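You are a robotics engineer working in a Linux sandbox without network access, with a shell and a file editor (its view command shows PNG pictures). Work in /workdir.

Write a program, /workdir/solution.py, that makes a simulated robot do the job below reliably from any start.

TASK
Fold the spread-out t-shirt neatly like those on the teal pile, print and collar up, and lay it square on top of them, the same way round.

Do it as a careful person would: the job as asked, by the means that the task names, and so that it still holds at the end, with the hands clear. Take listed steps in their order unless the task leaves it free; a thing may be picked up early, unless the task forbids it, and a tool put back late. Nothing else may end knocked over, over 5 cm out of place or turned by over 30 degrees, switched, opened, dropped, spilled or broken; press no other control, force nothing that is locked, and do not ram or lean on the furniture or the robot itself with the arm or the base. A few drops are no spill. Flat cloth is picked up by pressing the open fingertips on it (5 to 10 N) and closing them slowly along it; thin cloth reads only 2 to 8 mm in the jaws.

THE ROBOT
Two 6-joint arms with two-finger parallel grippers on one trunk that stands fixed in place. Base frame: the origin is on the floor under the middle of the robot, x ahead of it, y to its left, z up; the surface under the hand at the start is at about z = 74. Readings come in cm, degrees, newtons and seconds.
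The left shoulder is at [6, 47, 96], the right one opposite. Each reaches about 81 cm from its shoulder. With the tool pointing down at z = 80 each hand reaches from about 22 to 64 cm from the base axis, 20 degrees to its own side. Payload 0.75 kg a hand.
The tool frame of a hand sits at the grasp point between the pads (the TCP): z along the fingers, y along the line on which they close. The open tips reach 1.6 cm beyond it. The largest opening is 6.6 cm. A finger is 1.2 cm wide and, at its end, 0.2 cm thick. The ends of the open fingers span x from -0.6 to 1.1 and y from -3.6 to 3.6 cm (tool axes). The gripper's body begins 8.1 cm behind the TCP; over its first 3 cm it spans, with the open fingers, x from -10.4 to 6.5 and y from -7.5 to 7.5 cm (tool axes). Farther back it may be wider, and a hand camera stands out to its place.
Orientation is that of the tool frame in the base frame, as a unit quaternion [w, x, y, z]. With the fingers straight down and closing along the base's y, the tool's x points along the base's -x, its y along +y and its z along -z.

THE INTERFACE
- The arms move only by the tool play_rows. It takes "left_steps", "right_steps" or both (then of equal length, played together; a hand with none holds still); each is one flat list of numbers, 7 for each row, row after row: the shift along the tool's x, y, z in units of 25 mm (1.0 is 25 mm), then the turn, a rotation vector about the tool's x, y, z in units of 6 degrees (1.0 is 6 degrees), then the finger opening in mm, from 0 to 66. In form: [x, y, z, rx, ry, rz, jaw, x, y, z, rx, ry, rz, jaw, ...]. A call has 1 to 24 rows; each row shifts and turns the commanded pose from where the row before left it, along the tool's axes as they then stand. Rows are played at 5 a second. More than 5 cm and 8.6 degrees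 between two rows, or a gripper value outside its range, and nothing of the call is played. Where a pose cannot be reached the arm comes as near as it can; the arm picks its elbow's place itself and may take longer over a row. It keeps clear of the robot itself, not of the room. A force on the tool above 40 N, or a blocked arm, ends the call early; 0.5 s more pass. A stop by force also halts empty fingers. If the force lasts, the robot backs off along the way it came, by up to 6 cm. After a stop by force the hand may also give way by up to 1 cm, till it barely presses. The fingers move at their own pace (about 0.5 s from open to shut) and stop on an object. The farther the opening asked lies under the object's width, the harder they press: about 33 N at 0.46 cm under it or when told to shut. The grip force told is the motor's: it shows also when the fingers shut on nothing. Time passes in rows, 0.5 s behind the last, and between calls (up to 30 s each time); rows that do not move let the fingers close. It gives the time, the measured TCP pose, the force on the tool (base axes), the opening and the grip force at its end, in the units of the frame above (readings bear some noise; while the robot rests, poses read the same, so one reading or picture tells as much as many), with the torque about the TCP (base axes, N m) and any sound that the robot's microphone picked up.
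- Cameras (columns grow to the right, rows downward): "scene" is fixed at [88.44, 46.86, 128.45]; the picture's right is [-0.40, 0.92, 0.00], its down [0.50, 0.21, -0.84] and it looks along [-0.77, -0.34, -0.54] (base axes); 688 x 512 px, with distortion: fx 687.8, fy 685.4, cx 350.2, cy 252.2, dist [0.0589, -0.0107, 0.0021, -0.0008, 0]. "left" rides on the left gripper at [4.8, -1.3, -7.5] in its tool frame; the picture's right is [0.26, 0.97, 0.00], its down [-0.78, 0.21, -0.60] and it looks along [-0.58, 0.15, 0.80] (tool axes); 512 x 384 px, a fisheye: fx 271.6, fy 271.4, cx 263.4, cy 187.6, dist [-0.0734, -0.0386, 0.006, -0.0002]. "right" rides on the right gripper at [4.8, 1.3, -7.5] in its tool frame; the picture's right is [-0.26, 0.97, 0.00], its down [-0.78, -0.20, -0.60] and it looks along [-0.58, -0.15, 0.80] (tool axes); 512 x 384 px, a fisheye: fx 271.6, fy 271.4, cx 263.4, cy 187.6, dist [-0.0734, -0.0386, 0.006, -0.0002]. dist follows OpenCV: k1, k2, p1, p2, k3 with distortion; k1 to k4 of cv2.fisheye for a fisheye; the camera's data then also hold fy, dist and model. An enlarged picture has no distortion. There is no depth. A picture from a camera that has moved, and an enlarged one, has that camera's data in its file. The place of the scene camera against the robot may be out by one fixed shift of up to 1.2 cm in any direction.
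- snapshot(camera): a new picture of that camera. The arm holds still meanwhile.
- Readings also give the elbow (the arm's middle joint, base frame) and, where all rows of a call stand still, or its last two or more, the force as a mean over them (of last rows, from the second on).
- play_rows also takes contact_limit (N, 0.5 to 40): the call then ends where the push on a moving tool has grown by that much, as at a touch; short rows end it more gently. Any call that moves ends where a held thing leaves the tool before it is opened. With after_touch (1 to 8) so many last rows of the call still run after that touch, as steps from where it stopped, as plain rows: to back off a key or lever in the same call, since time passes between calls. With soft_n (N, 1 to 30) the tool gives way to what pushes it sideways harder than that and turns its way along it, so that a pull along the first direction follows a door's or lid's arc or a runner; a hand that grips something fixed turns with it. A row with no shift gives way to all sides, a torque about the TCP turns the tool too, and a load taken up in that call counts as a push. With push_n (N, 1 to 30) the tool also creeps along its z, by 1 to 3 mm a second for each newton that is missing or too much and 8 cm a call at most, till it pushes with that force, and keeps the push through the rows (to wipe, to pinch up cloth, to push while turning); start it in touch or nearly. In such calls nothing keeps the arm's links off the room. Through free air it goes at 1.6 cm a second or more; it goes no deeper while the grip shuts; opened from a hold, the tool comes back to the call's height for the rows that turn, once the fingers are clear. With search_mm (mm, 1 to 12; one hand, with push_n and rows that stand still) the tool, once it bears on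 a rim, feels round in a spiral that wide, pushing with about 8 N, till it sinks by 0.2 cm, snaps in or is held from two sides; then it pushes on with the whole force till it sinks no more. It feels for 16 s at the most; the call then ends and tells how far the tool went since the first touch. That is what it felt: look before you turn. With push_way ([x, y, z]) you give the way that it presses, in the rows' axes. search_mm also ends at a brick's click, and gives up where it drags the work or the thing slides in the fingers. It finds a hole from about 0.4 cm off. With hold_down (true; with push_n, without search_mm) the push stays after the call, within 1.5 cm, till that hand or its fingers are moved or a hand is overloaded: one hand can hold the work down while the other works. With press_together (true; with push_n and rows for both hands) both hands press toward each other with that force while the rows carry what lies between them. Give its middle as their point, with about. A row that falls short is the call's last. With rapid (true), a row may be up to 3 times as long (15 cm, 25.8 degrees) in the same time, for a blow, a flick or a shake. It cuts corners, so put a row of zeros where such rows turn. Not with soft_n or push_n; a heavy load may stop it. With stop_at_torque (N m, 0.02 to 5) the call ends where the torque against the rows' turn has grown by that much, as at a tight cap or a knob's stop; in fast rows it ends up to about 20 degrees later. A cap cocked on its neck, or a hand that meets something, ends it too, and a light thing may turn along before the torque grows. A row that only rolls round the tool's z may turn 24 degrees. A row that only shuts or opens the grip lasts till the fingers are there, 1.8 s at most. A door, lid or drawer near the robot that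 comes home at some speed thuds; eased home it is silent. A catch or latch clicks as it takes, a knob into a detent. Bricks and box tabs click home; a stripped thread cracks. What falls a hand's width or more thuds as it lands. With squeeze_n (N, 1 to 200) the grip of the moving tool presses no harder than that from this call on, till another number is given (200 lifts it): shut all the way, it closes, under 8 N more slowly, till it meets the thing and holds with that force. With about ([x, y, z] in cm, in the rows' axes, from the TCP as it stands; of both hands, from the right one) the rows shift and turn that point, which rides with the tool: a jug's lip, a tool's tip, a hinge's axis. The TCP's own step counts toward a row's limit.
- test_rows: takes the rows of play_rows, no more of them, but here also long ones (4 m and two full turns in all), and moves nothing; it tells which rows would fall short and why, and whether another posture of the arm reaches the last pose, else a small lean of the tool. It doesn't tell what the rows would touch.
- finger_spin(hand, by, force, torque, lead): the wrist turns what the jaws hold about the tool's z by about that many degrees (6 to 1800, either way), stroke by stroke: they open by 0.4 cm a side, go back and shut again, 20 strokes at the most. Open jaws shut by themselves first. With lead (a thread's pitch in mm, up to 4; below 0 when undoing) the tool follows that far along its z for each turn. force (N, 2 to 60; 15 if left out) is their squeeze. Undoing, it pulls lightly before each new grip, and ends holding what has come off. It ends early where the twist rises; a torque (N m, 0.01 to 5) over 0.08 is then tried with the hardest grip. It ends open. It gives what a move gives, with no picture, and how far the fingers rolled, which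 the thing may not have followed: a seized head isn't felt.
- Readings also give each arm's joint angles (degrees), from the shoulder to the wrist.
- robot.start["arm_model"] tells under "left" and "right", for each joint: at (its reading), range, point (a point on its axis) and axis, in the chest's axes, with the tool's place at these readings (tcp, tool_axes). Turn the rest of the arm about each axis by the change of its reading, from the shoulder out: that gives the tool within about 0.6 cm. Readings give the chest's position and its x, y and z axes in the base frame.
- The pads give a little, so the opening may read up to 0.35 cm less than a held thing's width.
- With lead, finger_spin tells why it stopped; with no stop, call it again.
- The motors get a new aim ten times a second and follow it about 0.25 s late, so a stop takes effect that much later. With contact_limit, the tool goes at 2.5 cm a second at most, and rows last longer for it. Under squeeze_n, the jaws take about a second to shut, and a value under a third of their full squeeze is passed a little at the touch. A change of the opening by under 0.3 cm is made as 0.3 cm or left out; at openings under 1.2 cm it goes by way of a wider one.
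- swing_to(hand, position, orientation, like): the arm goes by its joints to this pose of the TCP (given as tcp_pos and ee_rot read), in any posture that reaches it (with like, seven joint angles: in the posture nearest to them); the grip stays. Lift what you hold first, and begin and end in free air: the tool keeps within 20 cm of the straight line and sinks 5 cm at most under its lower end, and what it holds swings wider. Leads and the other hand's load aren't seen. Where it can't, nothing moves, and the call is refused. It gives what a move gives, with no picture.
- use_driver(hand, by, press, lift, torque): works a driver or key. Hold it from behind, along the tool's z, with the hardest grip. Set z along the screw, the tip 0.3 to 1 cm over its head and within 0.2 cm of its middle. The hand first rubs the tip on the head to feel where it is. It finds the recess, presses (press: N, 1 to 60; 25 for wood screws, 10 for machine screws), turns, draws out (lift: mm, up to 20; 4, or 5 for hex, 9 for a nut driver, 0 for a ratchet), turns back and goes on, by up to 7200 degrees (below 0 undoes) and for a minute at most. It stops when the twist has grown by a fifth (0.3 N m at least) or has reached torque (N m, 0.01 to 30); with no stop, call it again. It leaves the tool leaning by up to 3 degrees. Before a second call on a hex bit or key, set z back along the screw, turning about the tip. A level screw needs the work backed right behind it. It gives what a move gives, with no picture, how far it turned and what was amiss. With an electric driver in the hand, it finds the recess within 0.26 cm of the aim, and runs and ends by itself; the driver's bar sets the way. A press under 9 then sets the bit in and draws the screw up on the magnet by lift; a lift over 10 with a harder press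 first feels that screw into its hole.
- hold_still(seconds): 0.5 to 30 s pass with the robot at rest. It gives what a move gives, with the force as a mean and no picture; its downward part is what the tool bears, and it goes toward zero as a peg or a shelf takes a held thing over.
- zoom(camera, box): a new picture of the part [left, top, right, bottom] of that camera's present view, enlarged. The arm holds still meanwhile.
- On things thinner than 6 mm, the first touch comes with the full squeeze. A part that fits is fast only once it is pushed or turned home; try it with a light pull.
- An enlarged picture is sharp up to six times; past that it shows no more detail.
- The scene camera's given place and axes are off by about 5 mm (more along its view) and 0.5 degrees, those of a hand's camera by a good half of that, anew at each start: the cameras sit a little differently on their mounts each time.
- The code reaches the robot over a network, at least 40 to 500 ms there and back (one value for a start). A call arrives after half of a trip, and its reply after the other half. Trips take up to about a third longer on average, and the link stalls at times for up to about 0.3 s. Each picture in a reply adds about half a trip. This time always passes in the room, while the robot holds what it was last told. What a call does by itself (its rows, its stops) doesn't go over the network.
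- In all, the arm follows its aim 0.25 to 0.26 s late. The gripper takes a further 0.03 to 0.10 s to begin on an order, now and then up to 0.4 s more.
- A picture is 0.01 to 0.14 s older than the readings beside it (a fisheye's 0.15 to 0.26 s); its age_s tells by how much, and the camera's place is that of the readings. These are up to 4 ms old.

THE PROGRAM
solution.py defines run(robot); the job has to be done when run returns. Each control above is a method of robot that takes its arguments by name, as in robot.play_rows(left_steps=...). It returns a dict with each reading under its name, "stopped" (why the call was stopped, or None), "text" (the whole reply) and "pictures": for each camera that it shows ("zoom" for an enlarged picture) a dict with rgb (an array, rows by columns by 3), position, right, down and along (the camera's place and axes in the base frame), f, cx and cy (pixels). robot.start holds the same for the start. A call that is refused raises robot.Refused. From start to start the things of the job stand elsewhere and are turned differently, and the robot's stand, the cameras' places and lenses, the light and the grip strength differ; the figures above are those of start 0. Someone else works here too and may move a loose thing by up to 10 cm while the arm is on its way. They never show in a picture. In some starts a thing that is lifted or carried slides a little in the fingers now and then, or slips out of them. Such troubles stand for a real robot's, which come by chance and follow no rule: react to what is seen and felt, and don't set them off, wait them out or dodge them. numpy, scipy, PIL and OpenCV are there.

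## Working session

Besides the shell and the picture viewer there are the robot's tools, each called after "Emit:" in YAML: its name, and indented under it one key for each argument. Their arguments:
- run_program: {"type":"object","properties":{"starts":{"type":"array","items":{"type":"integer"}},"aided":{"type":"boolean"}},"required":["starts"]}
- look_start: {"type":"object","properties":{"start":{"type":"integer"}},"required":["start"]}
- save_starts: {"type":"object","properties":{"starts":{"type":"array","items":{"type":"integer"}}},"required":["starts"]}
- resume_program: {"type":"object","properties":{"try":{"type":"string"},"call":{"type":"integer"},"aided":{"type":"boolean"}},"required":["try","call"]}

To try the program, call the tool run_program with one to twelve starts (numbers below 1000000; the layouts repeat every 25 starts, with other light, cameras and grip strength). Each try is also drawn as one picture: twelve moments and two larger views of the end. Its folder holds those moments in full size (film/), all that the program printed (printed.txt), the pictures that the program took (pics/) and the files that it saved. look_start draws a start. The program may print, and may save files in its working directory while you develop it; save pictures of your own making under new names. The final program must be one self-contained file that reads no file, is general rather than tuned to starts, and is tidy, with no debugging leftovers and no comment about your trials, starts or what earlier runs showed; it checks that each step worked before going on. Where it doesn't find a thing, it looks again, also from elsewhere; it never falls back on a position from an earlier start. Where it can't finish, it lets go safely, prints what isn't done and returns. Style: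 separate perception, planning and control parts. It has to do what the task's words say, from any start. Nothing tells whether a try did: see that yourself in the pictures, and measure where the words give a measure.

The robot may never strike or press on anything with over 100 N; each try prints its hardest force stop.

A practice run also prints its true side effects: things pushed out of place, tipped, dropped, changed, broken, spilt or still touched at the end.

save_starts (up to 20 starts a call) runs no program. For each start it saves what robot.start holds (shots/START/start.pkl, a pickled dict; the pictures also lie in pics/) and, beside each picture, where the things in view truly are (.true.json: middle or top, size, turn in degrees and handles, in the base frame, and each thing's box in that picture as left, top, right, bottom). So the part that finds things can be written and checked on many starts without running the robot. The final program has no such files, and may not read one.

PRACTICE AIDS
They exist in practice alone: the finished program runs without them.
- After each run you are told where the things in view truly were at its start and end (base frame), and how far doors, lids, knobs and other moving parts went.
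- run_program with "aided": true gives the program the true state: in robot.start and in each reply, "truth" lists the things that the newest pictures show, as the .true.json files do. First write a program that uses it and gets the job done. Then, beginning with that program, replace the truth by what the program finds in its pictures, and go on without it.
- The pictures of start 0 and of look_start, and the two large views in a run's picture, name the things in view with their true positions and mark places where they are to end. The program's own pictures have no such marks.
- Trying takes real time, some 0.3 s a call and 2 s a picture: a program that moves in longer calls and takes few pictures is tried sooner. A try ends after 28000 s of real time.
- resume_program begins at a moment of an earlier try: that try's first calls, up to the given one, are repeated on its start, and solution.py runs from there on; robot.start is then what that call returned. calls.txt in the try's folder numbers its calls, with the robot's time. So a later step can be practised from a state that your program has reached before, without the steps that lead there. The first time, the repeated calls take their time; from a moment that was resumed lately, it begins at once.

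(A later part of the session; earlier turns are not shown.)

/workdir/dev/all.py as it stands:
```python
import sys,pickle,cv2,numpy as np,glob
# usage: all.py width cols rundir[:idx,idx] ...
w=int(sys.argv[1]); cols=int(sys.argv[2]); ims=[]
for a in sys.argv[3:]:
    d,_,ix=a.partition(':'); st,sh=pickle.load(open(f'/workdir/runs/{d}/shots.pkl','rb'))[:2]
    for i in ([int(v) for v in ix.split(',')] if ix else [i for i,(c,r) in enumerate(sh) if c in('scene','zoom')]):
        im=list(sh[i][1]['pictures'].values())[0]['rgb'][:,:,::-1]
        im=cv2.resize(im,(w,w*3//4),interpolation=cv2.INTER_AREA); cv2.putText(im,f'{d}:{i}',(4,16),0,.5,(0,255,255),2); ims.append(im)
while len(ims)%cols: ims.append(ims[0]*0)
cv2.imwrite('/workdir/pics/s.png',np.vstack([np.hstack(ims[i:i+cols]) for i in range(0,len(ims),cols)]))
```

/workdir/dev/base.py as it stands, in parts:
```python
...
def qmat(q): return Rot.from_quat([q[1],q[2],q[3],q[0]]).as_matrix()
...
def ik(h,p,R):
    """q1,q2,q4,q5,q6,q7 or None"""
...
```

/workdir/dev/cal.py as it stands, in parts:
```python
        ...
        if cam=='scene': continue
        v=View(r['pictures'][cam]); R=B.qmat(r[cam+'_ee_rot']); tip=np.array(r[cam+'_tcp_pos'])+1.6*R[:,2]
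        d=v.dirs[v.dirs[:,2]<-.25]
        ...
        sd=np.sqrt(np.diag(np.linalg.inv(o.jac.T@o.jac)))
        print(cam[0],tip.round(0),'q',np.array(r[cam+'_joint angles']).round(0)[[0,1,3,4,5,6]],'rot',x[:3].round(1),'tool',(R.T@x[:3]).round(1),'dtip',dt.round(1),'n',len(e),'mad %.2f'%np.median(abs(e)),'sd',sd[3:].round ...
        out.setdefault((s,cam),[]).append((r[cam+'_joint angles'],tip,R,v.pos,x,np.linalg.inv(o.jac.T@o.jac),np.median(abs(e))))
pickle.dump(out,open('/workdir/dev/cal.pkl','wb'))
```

```bash
cd /workdir; python3 - <<'E'
import re
s=open('dev/cal.py').read()
s=s.replace("R=B.qmat(r[cam+'_ee_rot']); tip=np.array(r[cam+'_tcp_pos'])+1.6*R[:,2]","R=v.R@MR[cam].T; tip=v.pos-R@MP[cam]+1.6*R[:,2]; q=B.ik(cam,tip,R); q=np.zeros(6) if q is None else q")
s=s.replace("np.array(r[cam+'_joint angles']).round(0)[[0,1,3,4,5,6]]","q.round(0)").replace("(r[cam+'_joint angles'],","(q,")
s=s.replace("out={}","""out={}
def orth(M): u,_,vt=np.linalg.svd(M); return u@vt
MP={'left':np.array([4.8,-1.3,-7.5]),'right':np.array([4.8,1.3,-7.5])}
MR={'left':orth(np.array([[.26,.97,0],[-.78,.21,-.6],[-.58,.15,.8]]).T),'right':orth(np.array([[-.26,.97,0],[-.78,-.2,-.6],[-.58,-.15,.8]]).T)}""")
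open('dev/cal.py','w').write(s)
E
time python3 dev/cal.py
```

```text
start 0
l [ 28.  20. 110.] q [-51.  -1.  81.   0. 100. -51.] rot [ 1.1 -3.7  1.6] tool [-1.1 -3.7 -1.6] dtip [0.  1.  0.3] n 356 mad 0.15 sd [0.1 0.1 0.1]
r [ 28.  -5. 110.] q [ 62.  30.  35.   0. 115.  33.] rot [ 1.2  1.5 -2.6] tool [-1.8  0.7  2.6] dtip [-0.5 -0.   1.3] n 417 mad 0.23 sd [0.1 0.1 0.1]
l [ 30.  29. 112.] q [-36. -10.  87.   1. 103. -16.] rot [ 2.  -3.3  1.9] tool [-3.  -2.3 -1.9] dtip [-0.3  1.1  0. ] n 328 mad 0.20 sd [0.1 0.1 0.1]
r [ 30. -20. 110.] q [ 48.   2.  78.   1. 101.  48.] rot [ 1.4  1.6 -2.7] tool [-1.4  1.6  2.7] dtip [-0.  -0.   1.9] n 317 mad 0.37 sd [0.3 0.1 0.1]
l [ 40.  20. 105.] q [-38.  15.  69.   1.  97.   2.] rot [ 3.3 -3.2  1.5] tool [-4.6 -0.3 -1.6] dtip [ 0.  -0.   0.3] n 299 mad 0.50 sd [0.1 0.2 0. ]
r [ 35. -10. 105.] q [ 52.  23.  57.   0. 100.  -8.] rot [ 1.2  1.9 -2.8] tool [-2.3 -0.   2.8] dtip [ 0.  -0.   1.6] n 431 mad 1.05 sd [0.1 0.1 0.1]
l [ 45.  35. 109.] q [-17.  12.  65.   0. 104.  63.] rot [ 3.4 -1.7  2.1] tool [-2.3  3.  -2.1] dtip [-0.   0.6  0.3] n 404 mad 0.39 sd [0.1 0.1 0.1]
r [ 45. -10. 100.] q [ 43.  42.  33.   0. 104. -46.] rot [ 2.5  1.2 -3. ] tool [-1.2 -2.6  3. ] dtip [-0.4 -0.4  0.3] n 349 mad 0.53 sd [0.1 0.  0.1]
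l [ 45.   5. 100.] q [-47.  46.  27.   0.  99. -87.] rot [ 3.1 -3.1  1.8] tool [-0.4 -4.5 -1.2] dtip [-0.  -0.6 -0. ] n 312 mad 0.30 sd [0.1 0.1 0. ]
r [30. -0. 95.] q [63. 37. 53.  0. 90. 23.] rot [ 0.9  1.7 -3.4] tool [-1.8  0.6  3.4] dtip [-0.4  0.1  1. ] n 433 mad 0.19 sd [0.  0.  0.1]
l [50. 20. 99.] q [-34.  27.  62.   6.  84. -34.] rot [ 2.7 -4.1  0.8] tool [-2.8 -4.1 -0.4] dtip [-0.5  0.1  0.2] n 258 mad 0.66 sd [0.1 0.1 0. ]
r [ 40. -25.  99.] q [ 32.  10.  87.   1.  84. -57.] rot [ 2.1  1.  -4. ] tool [-1.  -2.2  4. ] dtip [-0.7 -0.6  1.1] n 423 mad 0.63 sd [0.1 0.  0.1]
l [35. 10. 95.] q [-52.  24.  75.   1.  82. -52.] rot [ 2.6 -3.4  0.3] tool [-2.6 -3.4 -0.4] dtip [ 0.3 -0.2  0.2] n 285 mad 0.15 sd [0.1 0.1 0. ]
r [ 28. -25. 100.] q [ 45.  -8. 108.   1.  80.  24.] rot [-6.   0.9 -4.7] tool [5.3 2.9 4.8] dtip [-0.6  4.1  3.2] n 369 mad 0.40 sd [0.1 0.3 0.1]
l [40. 30. 89.] q [-27.  11. 106.   0.  64.  18.] rot [ 3.7 -3.  -0.9] tool [-4.8  0.4  0.8] dtip [-0.3  0.  -0. ] n 329 mad 0.46 sd [0. 0. 0.]
r [ 45. -15.  90.] q [ 39.  32.  70.   1.  77. -21.] rot [ 2.6  1.  -4. ] tool [-2.2 -1.8  4. ] dtip [-0.2 -0.2  0.4] n 389 mad 1.11 sd [0.1 0.  0. ]
l [ 55.  25. 110.] q [ -24.   36.   26.   -0.  105. -114.] rot [ 2.2 -1.5  2.8] tool [ 1.7 -2.7 -2.1] dtip [0.3 0.5 0.3] n 232 mad 0.21 sd [0.3 0.2 0.1]
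r [ 40. -20. 114.] q [ 36.  14.  53.   5. 105. -22.] rot [ 2.1  0.4 -2.8] tool [-1.  -1.7  2.9] dtip [-1.4 -0.2  0.9] n 312 mad 0.60 sd [0.3 0.1 0.1]
l [ 30.  40. 100.] q [-17. -20. 119.  -0.  81.  28.] rot [ 4.4 -3.9  0.8] tool [-5.8  0.4 -0.8] dtip [-1.2  0.1 -0.9] n 280 mad 0.41 sd [0.1 0.1 0.1]
r [ 30.  -5. 100.] q [60. 25. 63.  0. 92. 40.] rot [ 1.4  1.7 -3.4] tool [-1.9  1.1  3.4] dtip [-0.4  0.   1.1] n 455 mad 0.22 sd [0. 0. 0.]
start 3
l [ 28.  20. 109.] q [-51.  -0.  81.   0. 101. -51.] rot [ 0.4 -4.2 -3.7] tool [-0.5 -4.2  3.6] dtip [-0.5  0.6  0.9] n 273 mad 0.30 sd [0.1 0.1 0.1]
r [ 28.  -5. 110.] q [ 62.  30.  35.  -0. 115.  33.] rot [-1.5 -0.1  0.8] tool [ 1.3  0.6 -0.8] dtip [ 0.4 -0.   1.2] n 336 mad 0.30 sd [0.1 0.1 0.1]
l [ 30.  30. 112.] q [-36. -10.  87.   0. 103. -16.] rot [ 1.3 -3.9 -3.2] tool [-2.6 -3.2  3.2] dtip [-0.7  0.8  0.6] n 249 mad 0.27 sd [0.1 0.1 0.1]
r [ 30. -20. 110.] q [ 48.   2.  78.   0. 101.  48.] rot [-1.8  0.6  1.6] tool [ 1.8  0.6 -1.6] dtip [ 0.8 -0.3  1.5] n 264 mad 0.32 sd [0.4 0.1 0.1]
l [ 40.  20. 105.] q [-38.  15.  69.   0.  96.   1.] rot [ 1.9 -3.8 -3.7] tool [-4.  -1.7  3.7] dtip [-0.7  0.2  0.9] n 225 mad 0.48 sd [0.1 0.2 0.1]
r [ 35. -10. 105.] q [ 52.  23.  57.   0. 100.  -8.] rot [-1.7 -1.2  0.9] tool [ 1.9  0.9 -0.9] dtip [-0.8  0.   0.6] n 306 mad 0.54 sd [0.2 0.1 0.1]
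l [ 45.  35. 109.] q [-17.  12.  65.  -0. 104.  63.] rot [ 3.1 -3.  -3.3] tool [-3.5  2.6  3.2] dtip [-0.8  0.6  1.2] n 333 mad 0.57 sd [0.2 0.1 0.1]
r [ 45. -10. 100.] q [ 44.  42.  33.   0. 105. -46.] rot [-1.5  0.4  0.9] tool [-0.4  1.5 -0.9] dtip [-0.2 -0.4  0.9] n 315 mad 0.37 sd [0.1 0.1 0.1]
l [ 45.   5. 100.] q [-47.  46.  28.  -0.  99. -87.] rot [-1.6 -7.  -6. ] tool [ 5.7 -3.5  6.6] dtip [-2.9  1.5  2.2] n 198 mad 0.36 sd [0.2 0.3 0.1]
r [30.  0. 95.] q [63. 37. 53. -0. 91. 23.] rot [-1.6 -1.9  1.4] tool [ 2.4 -0.4 -1.4] dtip [-0.5 -0.   0.3] n 350 mad 0.26 sd [0.1 0.  0.1]
l [50. 20. 99.] q [-34.  28.  62.   5.  84. -34.] rot [  0.5 -10.3  -5.8] tool [  0.4 -10.3   5.7] dtip [-3.7  1.6  0.2] n 212 mad 0.47 sd [0.2 0.2 0.1]
r [ 40. -25.  99.] q [ 33.  10.  87.   0.  84. -57.] rot [-2.   1.   1.7] tool [-1.   2.  -1.7] dtip [-0.  -0.8  1.7] n 437 mad 0.84 sd [0.1 0.  0.1]
l [35. 10. 94.] q [-52.  24.  76.   0.  81. -52.] rot [ 1.7 -3.9 -5.3] tool [-1.8 -4.   5.2] dtip [-0.3 -0.6  0.9] n 282 mad 0.25 sd [0.1 0.1 0. ]
r [ 28. -25. 100.] q [ 44.  -8. 108.   0.  81.  24.] rot [-7.4  1.4  1.6] tool [ 6.4  3.9 -1.6] dtip [0.9 2.8 2.4] n 358 mad 0.40 sd [0.1 0.2 0.1]
l [40. 30. 89.] q [-27.  11. 106.  -0.  65.  19.] rot [ 2.7 -5.6 -5.5] tool [-6.  -2.   5.5] dtip [-0.8 -0.  -0.4] n 239 mad 0.53 sd [0.1 0.  0.1]
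r [ 45. -15.  90.] q [ 40.  32.  71.   0.  77. -20.] rot [-2.  -2.   0.5] tool [ 2.7  0.7 -0.5] dtip [-1.1  0.4  0.2] n 266 mad 0.62 sd [0.1 0.1 0.1]
l [ 55.  25. 110.] q [ -24.   35.   27.   -1.  104. -114.] rot [-3.9 -5.  -2.7] tool [4.7 4.4 2.3] dtip [-1.5  4.6  2. ] n 169 mad 0.34 sd [0.3 0.6 0.1]
r [ 40. -20. 114.] q [ 36.  14.  53.   4. 105. -22.] rot [-2.3 -2.9 -0.2] tool [ 3.7  0.6 -0.3] dtip [-2.7  0.8 -0.3] n 221 mad 0.38 sd [0.3 0.2 0.2]
l [ 30.  40. 100.] q [-16. -20. 119.  -1.  81.  29.] rot [ 3.9 -4.1 -4.4] tool [-5.6 -0.1  4.4] dtip [-1.4  0.2  0.4] n 265 mad 0.40 sd [0.1 0.1 0.1]
r [ 30.  -5. 100.] q [60. 25. 62. -0. 92. 40.] rot [-1.6 -0.2  1.1] tool [ 1.6  0.4 -1.1] dtip [0.4 0.  1.1] n 385 mad 0.31 sd [0.1 0.  0. ]
start 4
l [ 28.  20. 109.] q [-51.  -1.  82.   1. 100. -51.] rot [ 0.9 -1.2  1.9] tool [-0.9 -1.1 -1.9] dtip [0.1 1.4 0.3] n 354 mad 0.14 sd [0.1 0.1 0. ]
r [ 28.  -5. 109.] q [ 62.  30.  36.   0. 114.  33.] rot [-0.5 -0.7 -1.9] tool [ 0.7 -0.4  1.9] dtip [-0.2 -0.4  1.4] n 411 mad 0.24 sd [0.1 0.1 0.1]
l [ 30.  30. 112.] q [-35. -11.  87.   1. 103. -15.] rot [ 1.1 -0.8  2.1] tool [-1.3 -0.4 -2.1] dtip [-0.1  1.2  0.1] n 345 mad 0.24 sd [0.1 0.1 0.1]
r [ 30. -20. 110.] q [ 48.   2.  78.   1. 101.  48.] rot [-9.9 -3.8 -2.2] tool [ 9.9 -3.8  2.3] dtip [-1.9  6.2  1.9] n 276 mad 0.30 sd [0.7 0.6 0.3]
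l [ 40.  20. 105.] q [-39.  14.  70.   1.  96.   1.] rot [ 1.  -0.7  1.9] tool [-1.2  0.1 -1.9] dtip [0.2 1.  0.2] n 302 mad 0.38 sd [0.1 0.1 0. ]
r [ 35. -10. 105.] q [ 52.  23.  56.   0. 101.  -8.] rot [-0.6 -0.3 -1.6] tool [0.6 0.4 1.6] dtip [-0.1 -0.6  1.5] n 417 mad 1.49 sd [0.1 0.1 0.1]
l [ 45.  35. 109.] q [-17.  12.  65.   0. 103.  63.] rot [1.1 0.4 2.2] tool [ 0.2  1.1 -2.2] dtip [0.2 0.6 0.1] n 438 mad 0.57 sd [0.1 0.1 0.1]
r [ 45. -10. 100.] q [ 44.  42.  34.   0. 104. -46.] rot [ 0.3 -0.4 -2. ] tool [ 0.4 -0.3  2. ] dtip [-0.3 -0.7  0.3] n 337 mad 0.58 sd [0.1 0.  0.1]
l [ 45.   5. 100.] q [-47.  45.  29.   0.  98. -87.] rot [ 2.4 -0.6  1.8] tool [-1.5 -2.2 -1.5] dtip [-0.   0.3 -0.1] n 309 mad 0.24 sd [0.1 0.1 0. ]
r [30.  0. 95.] q [63. 37. 53.  0. 90. 23.] rot [-0.9 -1.2 -1.5] tool [ 1.4 -0.3  1.5] dtip [-0.3 -0.1  1.1] n 390 mad 0.21 sd [0.1 0.  0.1]
l [50. 20. 99.] q [-33.  27.  63.   6.  83. -34.] rot [ 0.9 -1.5  1.5] tool [-1.1 -1.5 -1.3] dtip [-0.4  1.   0.1] n 263 mad 0.61 sd [0.1 0.1 0. ]
r [ 40. -25.  99.] q [ 33.  10.  86.   1.  84. -57.] rot [-0.  -0.2 -2.3] tool [ 0.2 -0.   2.3] dtip [-0.7 -1.   0.6] n 470 mad 0.67 sd [0.1 0.  0.1]
l [35. 10. 95.] q [-52.  24.  75.   1.  82. -51.] rot [ 2.9 -1.   1.4] tool [-2.9 -0.9 -1.5] dtip [ 0.5  0.1 -0. ] n 330 mad 0.22 sd [0. 0. 0.]
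r [ 28. -25. 100.] q [ 44.  -8. 108.   1.  81.  24.] rot [-8.4 -0.6 -2.2] tool [8.1 2.3 2.3] dtip [-0.2  3.6  3.5] n 316 mad 0.46 sd [0.1 0.3 0.1]
l [40. 30. 89.] q [-26.  11. 106.   0.  64.  19.] rot [ 2.1 -1.2  0.8] tool [-2.3  0.6 -0.9] dtip [-0.1  0.2 -0.2] n 343 mad 0.55 sd [0. 0. 0.]
r [ 45. -15.  90.] q [ 39.  32.  70.   1.  78. -20.] rot [-0.   1.2 -0.3] tool [-1.   0.6  0.3] dtip [ 1.3 -1.   1.3] n 351 mad 1.80 sd [0.1 0.  0.1]
l [ 55.  25. 110.] q [ -24.   35.   27.   -0.  105. -114.] rot [1.2 0.7 2.5] tool [-0.5 -1.7 -2.2] dtip [-0.1  0.8 -0. ] n 250 mad 0.29 sd [0.2 0.2 0.1]
r [ 40. -20. 114.] q [ 36.  14.  53.   4. 105. -22.] rot [-0.4 -1.9 -2.5] tool [ 2.2 -0.6  2.2] dtip [-2.2 -0.4  0.4] n 296 mad 0.74 sd [0.3 0.1 0.2]
l [ 30.  40. 100.] q [-16. -20. 119.  -0.  81.  29.] rot [1.7 0.3 1.5] tool [-1.   1.4 -1.5] dtip [0.3 0.6 0.4] n 281 mad 0.30 sd [0.1 0.  0.1]
r [ 30.  -5. 100.] q [60. 25. 63.  0. 92. 40.] rot [-0.5 -0.7 -1.5] tool [ 0.7 -0.5  1.5] dtip [-0.1 -0.3  1.3] n 425 mad 0.26 sd [0.  0.1 0.1]
start 6
l [ 28.  20. 110.] q [-51.  -1.  81.   0. 101. -51.] rot [-1.5  0.2 -2.8] tool [1.5 0.1 2.9] dtip [-0.6  0.6  0.9] n 338 mad 0.16 sd [0.1 0.1 0.1]
r [ 28.  -5. 109.] q [ 62.  31.  36.   0. 115.  33.] rot [ 0.6 -0.4 -1.6] tool [-0.4 -0.6  1.6] dtip [-0.3  0.5  0. ] n 383 mad 0.28 sd [0.2 0.1 0.1]
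l [ 30.  30. 112.] q [-36. -10.  87.   0. 103. -16.] rot [-1.1 -0.3 -2.9] tool [ 1.  -0.7  2.9] dtip [-0.6  0.5  0.8] n 351 mad 0.13 sd [0.1 0.1 0.1]
r [ 30. -20. 110.] q [ 48.   1.  79.   0. 101.  48.] rot [-1.9 -4.6 -1.4] tool [ 1.9 -4.6  1.5] dtip [-2.6  2.2  0.9] n 302 mad 0.53 sd [0.4 0.2 0.1]
l [ 40.  20. 105.] q [-39.  15.  69.   0.  96.   1.] rot [ 0.  -0.4 -2.9] tool [-0.3 -0.3  2.9] dtip [-0.5 -0.2  0.6] n 313 mad 0.49 sd [0.1 0.1 0. ]
r [ 35. -10. 105.] q [ 52.  23.  57.   0. 100.  -8.] rot [ 1.4 -0.1 -1.8] tool [-0.6 -1.3  1.8] dtip [-0.1  0.2 -0.1] n 403 mad 1.04 sd [0.1 0.1 0.1]
l [ 45.  35. 109.] q [-17.  12.  65.   0. 104.  63.] rot [-1.1 -0.9 -2.8] tool [-0.7 -1.2  2.8] dtip [-0.2  0.8  0.5] n 365 mad 0.36 sd [0.1 0.1 0.1]
r [ 45. -10. 100.] q [ 43.  42.  34.   0. 104. -46.] rot [ 2.2 -0.1 -1.8] tool [ 0.1 -2.2  1.8] dtip [-0.1  0.2 -1. ] n 283 mad 0.47 sd [0.1 0.  0.1]
l [ 45.   5. 100.] q [-47.  45.  29.   0.  98. -87.] rot [ 0.1 -0.7 -3.2] tool [ 0.4 -0.2  3.2] dtip [-0.7 -0.5  0.3] n 374 mad 0.29 sd [0.1 0.  0. ]
r [30. -0. 95.] q [63. 37. 53.  0. 90. 23.] rot [ 0.8 -1.4 -2.2] tool [ 0.2 -1.6  2.2] dtip [-0.6  0.7 -1. ] n 348 mad 0.47 sd [0.1 0.  0.1]
l [50. 20. 99.] q [-34.  27.  62.   6.  83. -34.] rot [-1.1 -0.9 -3.3] tool [ 1.6 -0.9  3.1] dtip [-0.8  0.6  0.5] n 261 mad 0.48 sd [0.1 0.1 0. ]
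r [ 40. -25.  99.] q [ 33.  10.  87.   1.  83. -57.] rot [ 1.8 -0.8 -2.7] tool [ 0.8 -1.8  2.6] dtip [-0.9  0.1 -0.6] n 475 mad 0.68 sd [0.1 0.  0.1]
l [35. 10. 95.] q [-52.  24.  75.   1.  82. -52.] rot [ 0.  -0.4 -2.8] tool [-0.  -0.4  2.8] dtip [-0.7 -0.3  0.2] n 370 mad 0.24 sd [0. 0. 0.]
r [ 28. -25. 100.] q [ 45.  -8. 108.   0.  80.  25.] rot [-1.3 -3.1 -1.7] tool [ 2.2 -2.5  1.7] dtip [-1.1  1.3  1.2] n 355 mad 0.54 sd [0.1 0.1 0.1]
l [40. 30. 90.] q [-27.  10. 106.   0.  64.  18.] rot [-0.7  0.1 -2. ] tool [ 0.6 -0.4  2. ] dtip [-0.2  0.5  0.4] n 329 mad 0.30 sd [0. 0. 0.]
r [ 45. -15.  90.] q [ 39.  32.  71.   0.  77. -21.] rot [ 1.1 -0.9 -2.5] tool [ 0.2 -1.4  2.5] dtip [-0.2  0.4 -0.3] n 364 mad 1.48 sd [0.1 0.  0. ]
l [ 55.  25. 110.] q [ -24.   36.   26.   -0.  105. -114.] rot [-1.6 -0.9 -2.8] tool [0.6 2.1 2.5] dtip [-0.5  0.6  0.8] n 255 mad 0.23 sd [0.2 0.2 0.1]
r [ 40. -20. 114.] q [ 36.  14.  53.   5. 105. -22.] rot [ 1.1 -1.2 -2. ] tool [ 0.8 -1.6  1.9] dtip [-1.1  0.5  0.1] n 307 mad 0.71 sd [0.2 0.1 0.1]
l [ 30.  40. 100.] q [-16. -20. 119.  -0.  81.  28.] rot [ 0.1 -0.4 -2.7] tool [-0.3 -0.2  2.7] dtip [-0.3  0.1  1.1] n 285 mad 0.17 sd [0.1 0.1 0.1]
r [ 30.  -5. 100.] q [60. 25. 63. -0. 92. 40.] rot [ 1.3 -0.  -1.9] tool [-1.2 -0.4  1.9] dtip [0.  0.1 0. ] n 403 mad 0.26 sd [0.1 0.  0. ]
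start 9
l [ 28.  20. 109.] q [-51.  -1.  82.   0. 100. -50.] rot [ 0.7 -0.6 -1.2] tool [-0.7 -0.6  1.2] dtip [ 0.3  1.1 -0.4] n 373 mad 0.16 sd [0.1 0.1 0. ]
r [ 28.  -5. 109.] q [ 62.  31.  36.   0. 115.  32.] rot [-0.3  2.1 -3.4] tool [-0.8  2.   3.4] dtip [ 0.2 -1.   0.9] n 396 mad 0.23 sd [0.1 0.1 0.1]
l [ 30.  30. 112.] q [-35. -11.  87.   0. 103. -15.] rot [ 0.9 -0.2 -1.2] tool [-0.9  0.1  1.2] dtip [ 0.1  0.7 -0.6] n 351 mad 0.18 sd [0.1 0.1 0.1]
r [ 30. -20. 110.] q [ 48.   2.  78.   0. 101.  48.] rot [-4.  -5.  -4.3] tool [ 4.  -5.   4.3] dtip [-4.5  2.2  0.7] n 284 mad 0.51 sd [0.4 0.3 0.2]
l [ 40.  20. 105.] q [-38.  15.  70.   0.  96.   1.] rot [ 2.  -0.  -1.2] tool [-1.6  1.2  1.2] dtip [ 0.3 -0.2 -0.4] n 305 mad 0.44 sd [0.1 0.1 0. ]
r [ 35. -10. 105.] q [ 51.  23.  57.   0. 100.  -8.] rot [ 0.1  2.5 -3.7] tool [-2.2  1.2  3.7] dtip [ 0.4 -0.9  0.9] n 451 mad 1.27 sd [0.1 0.1 0.1]
l [ 45.  35. 109.] q [-17.  12.  66.   0. 104.  63.] rot [ 0.6  0.7 -1. ] tool [0.6 0.7 1. ] dtip [ 0.1  0.2 -0.4] n 408 mad 0.32 sd [0.1 0.1 0. ]
r [ 45. -10. 100.] q [ 43.  42.  34.   0. 104. -46.] rot [ 1.2  2.1 -3.8] tool [-2.1 -1.2  3.8] dtip [ 0.1 -0.9 -0.1] n 340 mad 0.58 sd [0.1 0.  0.1]
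l [ 45.   5. 100.] q [-47.  46.  26.  -0. 100. -87.] rot [ 2.3 -0.3 -1.2] tool [-1.5 -1.5  1.4] dtip [ 0.4  0.3 -0.7] n 317 mad 0.24 sd [0.1 0.1 0. ]
r [30.  0. 95.] q [63. 37. 52.  0. 91. 23.] rot [-0.5  1.9 -4. ] tool [-0.9  1.8  4. ] dtip [ 0.1 -0.7  0.5] n 438 mad 0.26 sd [0.1 0.  0.1]
l [50. 20. 99.] q [-34.  27.  62.   5.  83. -34.] rot [ 1.  -0.6 -1.4] tool [-0.8 -0.6  1.5] dtip [ 0.2  0.7 -0.4] n 269 mad 0.52 sd [0.1 0.1 0. ]
r [ 40. -25.  99.] q [ 33.  10.  87.   0.  84. -57.] rot [ 1.4  2.  -4.8] tool [-2.  -1.4  4.8] dtip [-0.4 -0.8  0.1] n 477 mad 0.63 sd [0.1 0.  0.1]
l [35. 10. 94.] q [-52.  24.  76.   0.  81. -52.] rot [ 2.5 -0.4 -1.5] tool [-2.5 -0.5  1.4] dtip [ 0.5  0.  -0.7] n 341 mad 0.23 sd [0. 0. 0.]
r [ 28. -25. 100.] q [ 45.  -8. 108.   0.  80.  25.] rot [ 0.9  2.9 -3.9] tool [-1.9  2.4  3.9] dtip [ 0.4 -1.4  0.4] n 354 mad 0.58 sd [0.1 0.1 0.1]
l [40. 30. 89.] q [-27.  11. 106.   0.  64.  18.] rot [ 1.2 -0.3 -1.8] tool [-1.1  0.6  1.8] dtip [-0.   0.1 -0.7] n 367 mad 0.54 sd [0. 0. 0.]
r [ 45. -15.  90.] q [ 40.  32.  71.   0.  77. -20.] rot [ 0.5  3.  -3.7] tool [-2.8  1.   3.7] dtip [ 1.2 -1.   0.7] n 389 mad 1.77 sd [0.1 0.  0. ]
l [ 55.  25. 110.] q [ -24.   35.   27.   -0.  105. -114.] rot [ 1.3  0.7 -0.7] tool [-0.8 -1.1  0.9] dtip [ 0.3  0.8 -0.6] n 253 mad 0.23 sd [0.2 0.2 0.1]
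r [ 40. -20. 114.] q [ 36.  13.  54.   5. 105. -22.] rot [ 1.   1.3 -3.6] tool [-1.  -0.3  3.8] dtip [-1.1 -0.7  0.1] n 328 mad 0.65 sd [0.2 0.1 0.1]
l [ 30.  40. 100.] q [-17. -20. 119.  -0.  81.  28.] rot [ 1.1  0.6 -1.4] tool [-0.4  1.2  1.4] dtip [ 0.1  0.2 -0.3] n 264 mad 0.27 sd [0.1 0.  0.1]
r [ 30.  -5. 100.] q [60. 25. 63. -0. 92. 40.] rot [-0.1  2.3 -4. ] tool [-0.7  2.2  4. ] dtip [ 0.1 -1.   0.8] n 432 mad 0.23 sd [0.  0.  0.1]
start 10
l [ 28.  20. 109.] q [-51.  -1.  82.   0. 100. -51.] rot [-1.2  0.7  1.4] tool [ 1.2  0.7 -1.3] dtip [-0.2  1.2  0.8] n 334 mad 0.17 sd [0.1 0.1 0. ]
r [ 28.  -5. 110.] q [ 62.  30.  36.  -0. 115.  33.] rot [1.5 1.5 4.6] tool [-2.   0.6 -4.7] dtip [ 0.1 -0.3  1. ] n 348 mad 0.25 sd [0.1 0.1 0.1]
l [ 30.  30. 112.] q [-35. -11.  87.   0. 104. -15.] rot [-1.1  0.3  1.4] tool [ 1.2 -0.1 -1.4] dtip [-0.5  0.9  0.5] n 349 mad 0.16 sd [0.1 0.1 0.1]
r [ 30. -20. 110.] q [ 48.   2.  78.   0. 101.  48.] rot [2.3 1.7 4.6] tool [-2.2  1.7 -4.7] dtip [ 0.2 -0.8  0.7] n 338 mad 0.50 sd [0.2 0.1 0.1]
l [ 40.  20. 105.] q [-38.  15.  69.   0.  96.   2.] rot [-1.3  0.5  1.3] tool [ 1.3 -0.5 -1.3] dtip [-0.3  0.9  0.7] n 287 mad 0.46 sd [0.1 0.1 0. ]
r [ 35. -10. 105.] q [ 52.  23.  56.   0. 101.  -8.] rot [2.4 0.3 4. ] tool [-1.5 -1.9 -4. ] dtip [-0.7 -0.5  0.1] n 332 mad 0.53 sd [0.1 0.1 0.1]
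l [ 45.  35. 109.] q [-17.  11.  66.   0. 103.  63.] rot [-1.   0.3  1.5] tool [ 0.4 -0.9 -1.4] dtip [-0.3  0.4  0.8] n 378 mad 0.33 sd [0.2 0.1 0.1]
r [ 45. -10. 100.] q [ 43.  44.  29.   0. 106. -46.] rot [3.  1.1 4.4] tool [-1.2 -3.  -4.4] dtip [ 0.  -0.5 -0.2] n 297 mad 0.32 sd [0.1 0.  0.1]
l [ 45.   5. 100.] q [-47.  45.  29.   0.  98. -87.] rot [0.6 0.8 1. ] tool [-0.9  0.1 -1. ] dtip [-0.1 -0.1  0.6] n 350 mad 0.30 sd [0.1 0.1 0. ]
r [30.  0. 95.] q [63. 37. 52. -0. 91. 23.] rot [ 1.1 -0.4  3.8] tool [-0.6 -1.1 -3.8] dtip [-0.9  0.1 -0.2] n 356 mad 0.34 sd [0.1 0.  0.1]
l [50. 20. 99.] q [-34.  27.  62.   6.  84. -35.] rot [-3.4 -4.3 -0.1] tool [ 3.4 -4.3 -0.5] dtip [-2.6  2.2 -0.2] n 234 mad 0.53 sd [0.2 0.2 0.1]
r [ 40. -25. 100.] q [ 32.  10.  86.   1.  84. -58.] rot [2.5 0.4 3. ] tool [-0.4 -2.5 -3. ] dtip [-0.8 -0.7  0.3] n 547 mad 1.90 sd [0.1 0.  0.1]
l [35. 10. 95.] q [-52.  24.  75.   1.  82. -52.] rot [0.2 0.6 1.5] tool [-0.2  0.6 -1.5] dtip [-0.1  0.2  0.7] n 273 mad 0.18 sd [0.1 0.1 0. ]
r [ 28. -25. 100.] q [ 44.  -8. 108.   1.  80.  25.] rot [-2.3 -1.4  4.3] tool [ 2.6 -0.5 -4.3] dtip [-1.2  1.9  1.8] n 395 mad 0.52 sd [0.1 0.1 0.1]
l [40. 30. 90.] q [-27.  11. 105.   0.  65.  18.] rot [-0.4  0.6  2.1] tool [ 0.7  0.1 -2.1] dtip [-0.2  0.2  0.8] n 249 mad 0.29 sd [0.1 0.  0. ]
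r [ 45. -15.  90.] q [ 39.  32.  71.   0.  77. -21.] rot [1.8 0.2 3.2] tool [-1.1 -1.5 -3.2] dtip [-0.3 -0.3  0.5] n 325 mad 0.75 sd [0.1 0.  0. ]
l [ 55.  25. 110.] q [ -24.   33.   31.   -1.  102. -114.] rot [-0.9  0.7  1.3] tool [-0.6  0.6 -1.5] dtip [-0.2  0.5  0.8] n 255 mad 0.30 sd [0.2 0.2 0.1]
r [ 40. -20. 114.] q [ 36.  14.  53.   5. 105. -22.] rot [ 1.2 -1.4  4.1] tool [-0.  -1.7 -4.2] dtip [-1.6 -0.1  0.9] n 266 mad 0.47 sd [0.2 0.1 0.1]
l [ 30.  40. 100.] q [-16. -20. 119.  -0.  81.  29.] rot [-0.6 -1.2  1.9] tool [-0.4 -1.3 -1.9] dtip [-1.2 -0.  -0.1] n 292 mad 0.32 sd [0.1 0.  0.1]
r [ 30.  -5. 100.] q [60. 25. 63. -0. 92. 40.] rot [1.8 1.3 3.9] tool [-2.1  0.6 -3.9] dtip [-0.1 -0.4  0.7] n 411 mad 0.29 sd [0.1 0.  0. ]
real	0m31.243s
user	0m30.969s
sys	0m0.171s
```

```bash
cd /workdir; python3 dev/all.py 400 4 006_start0:0,1,4,5,8,9,14,15 006_start3:0,1,12,13; python3 dev/all.py 400 4 014_start5:0,1,2,3,6,7,8,10,11,12,13 011_start0:0; cp pics/s.png pics/s2.png;  python3 dev/all.py 400 4 006_start0:0,1,4,5,8,9,14,15 006_start3:0,1,12,13
```

```text
(no output)
```

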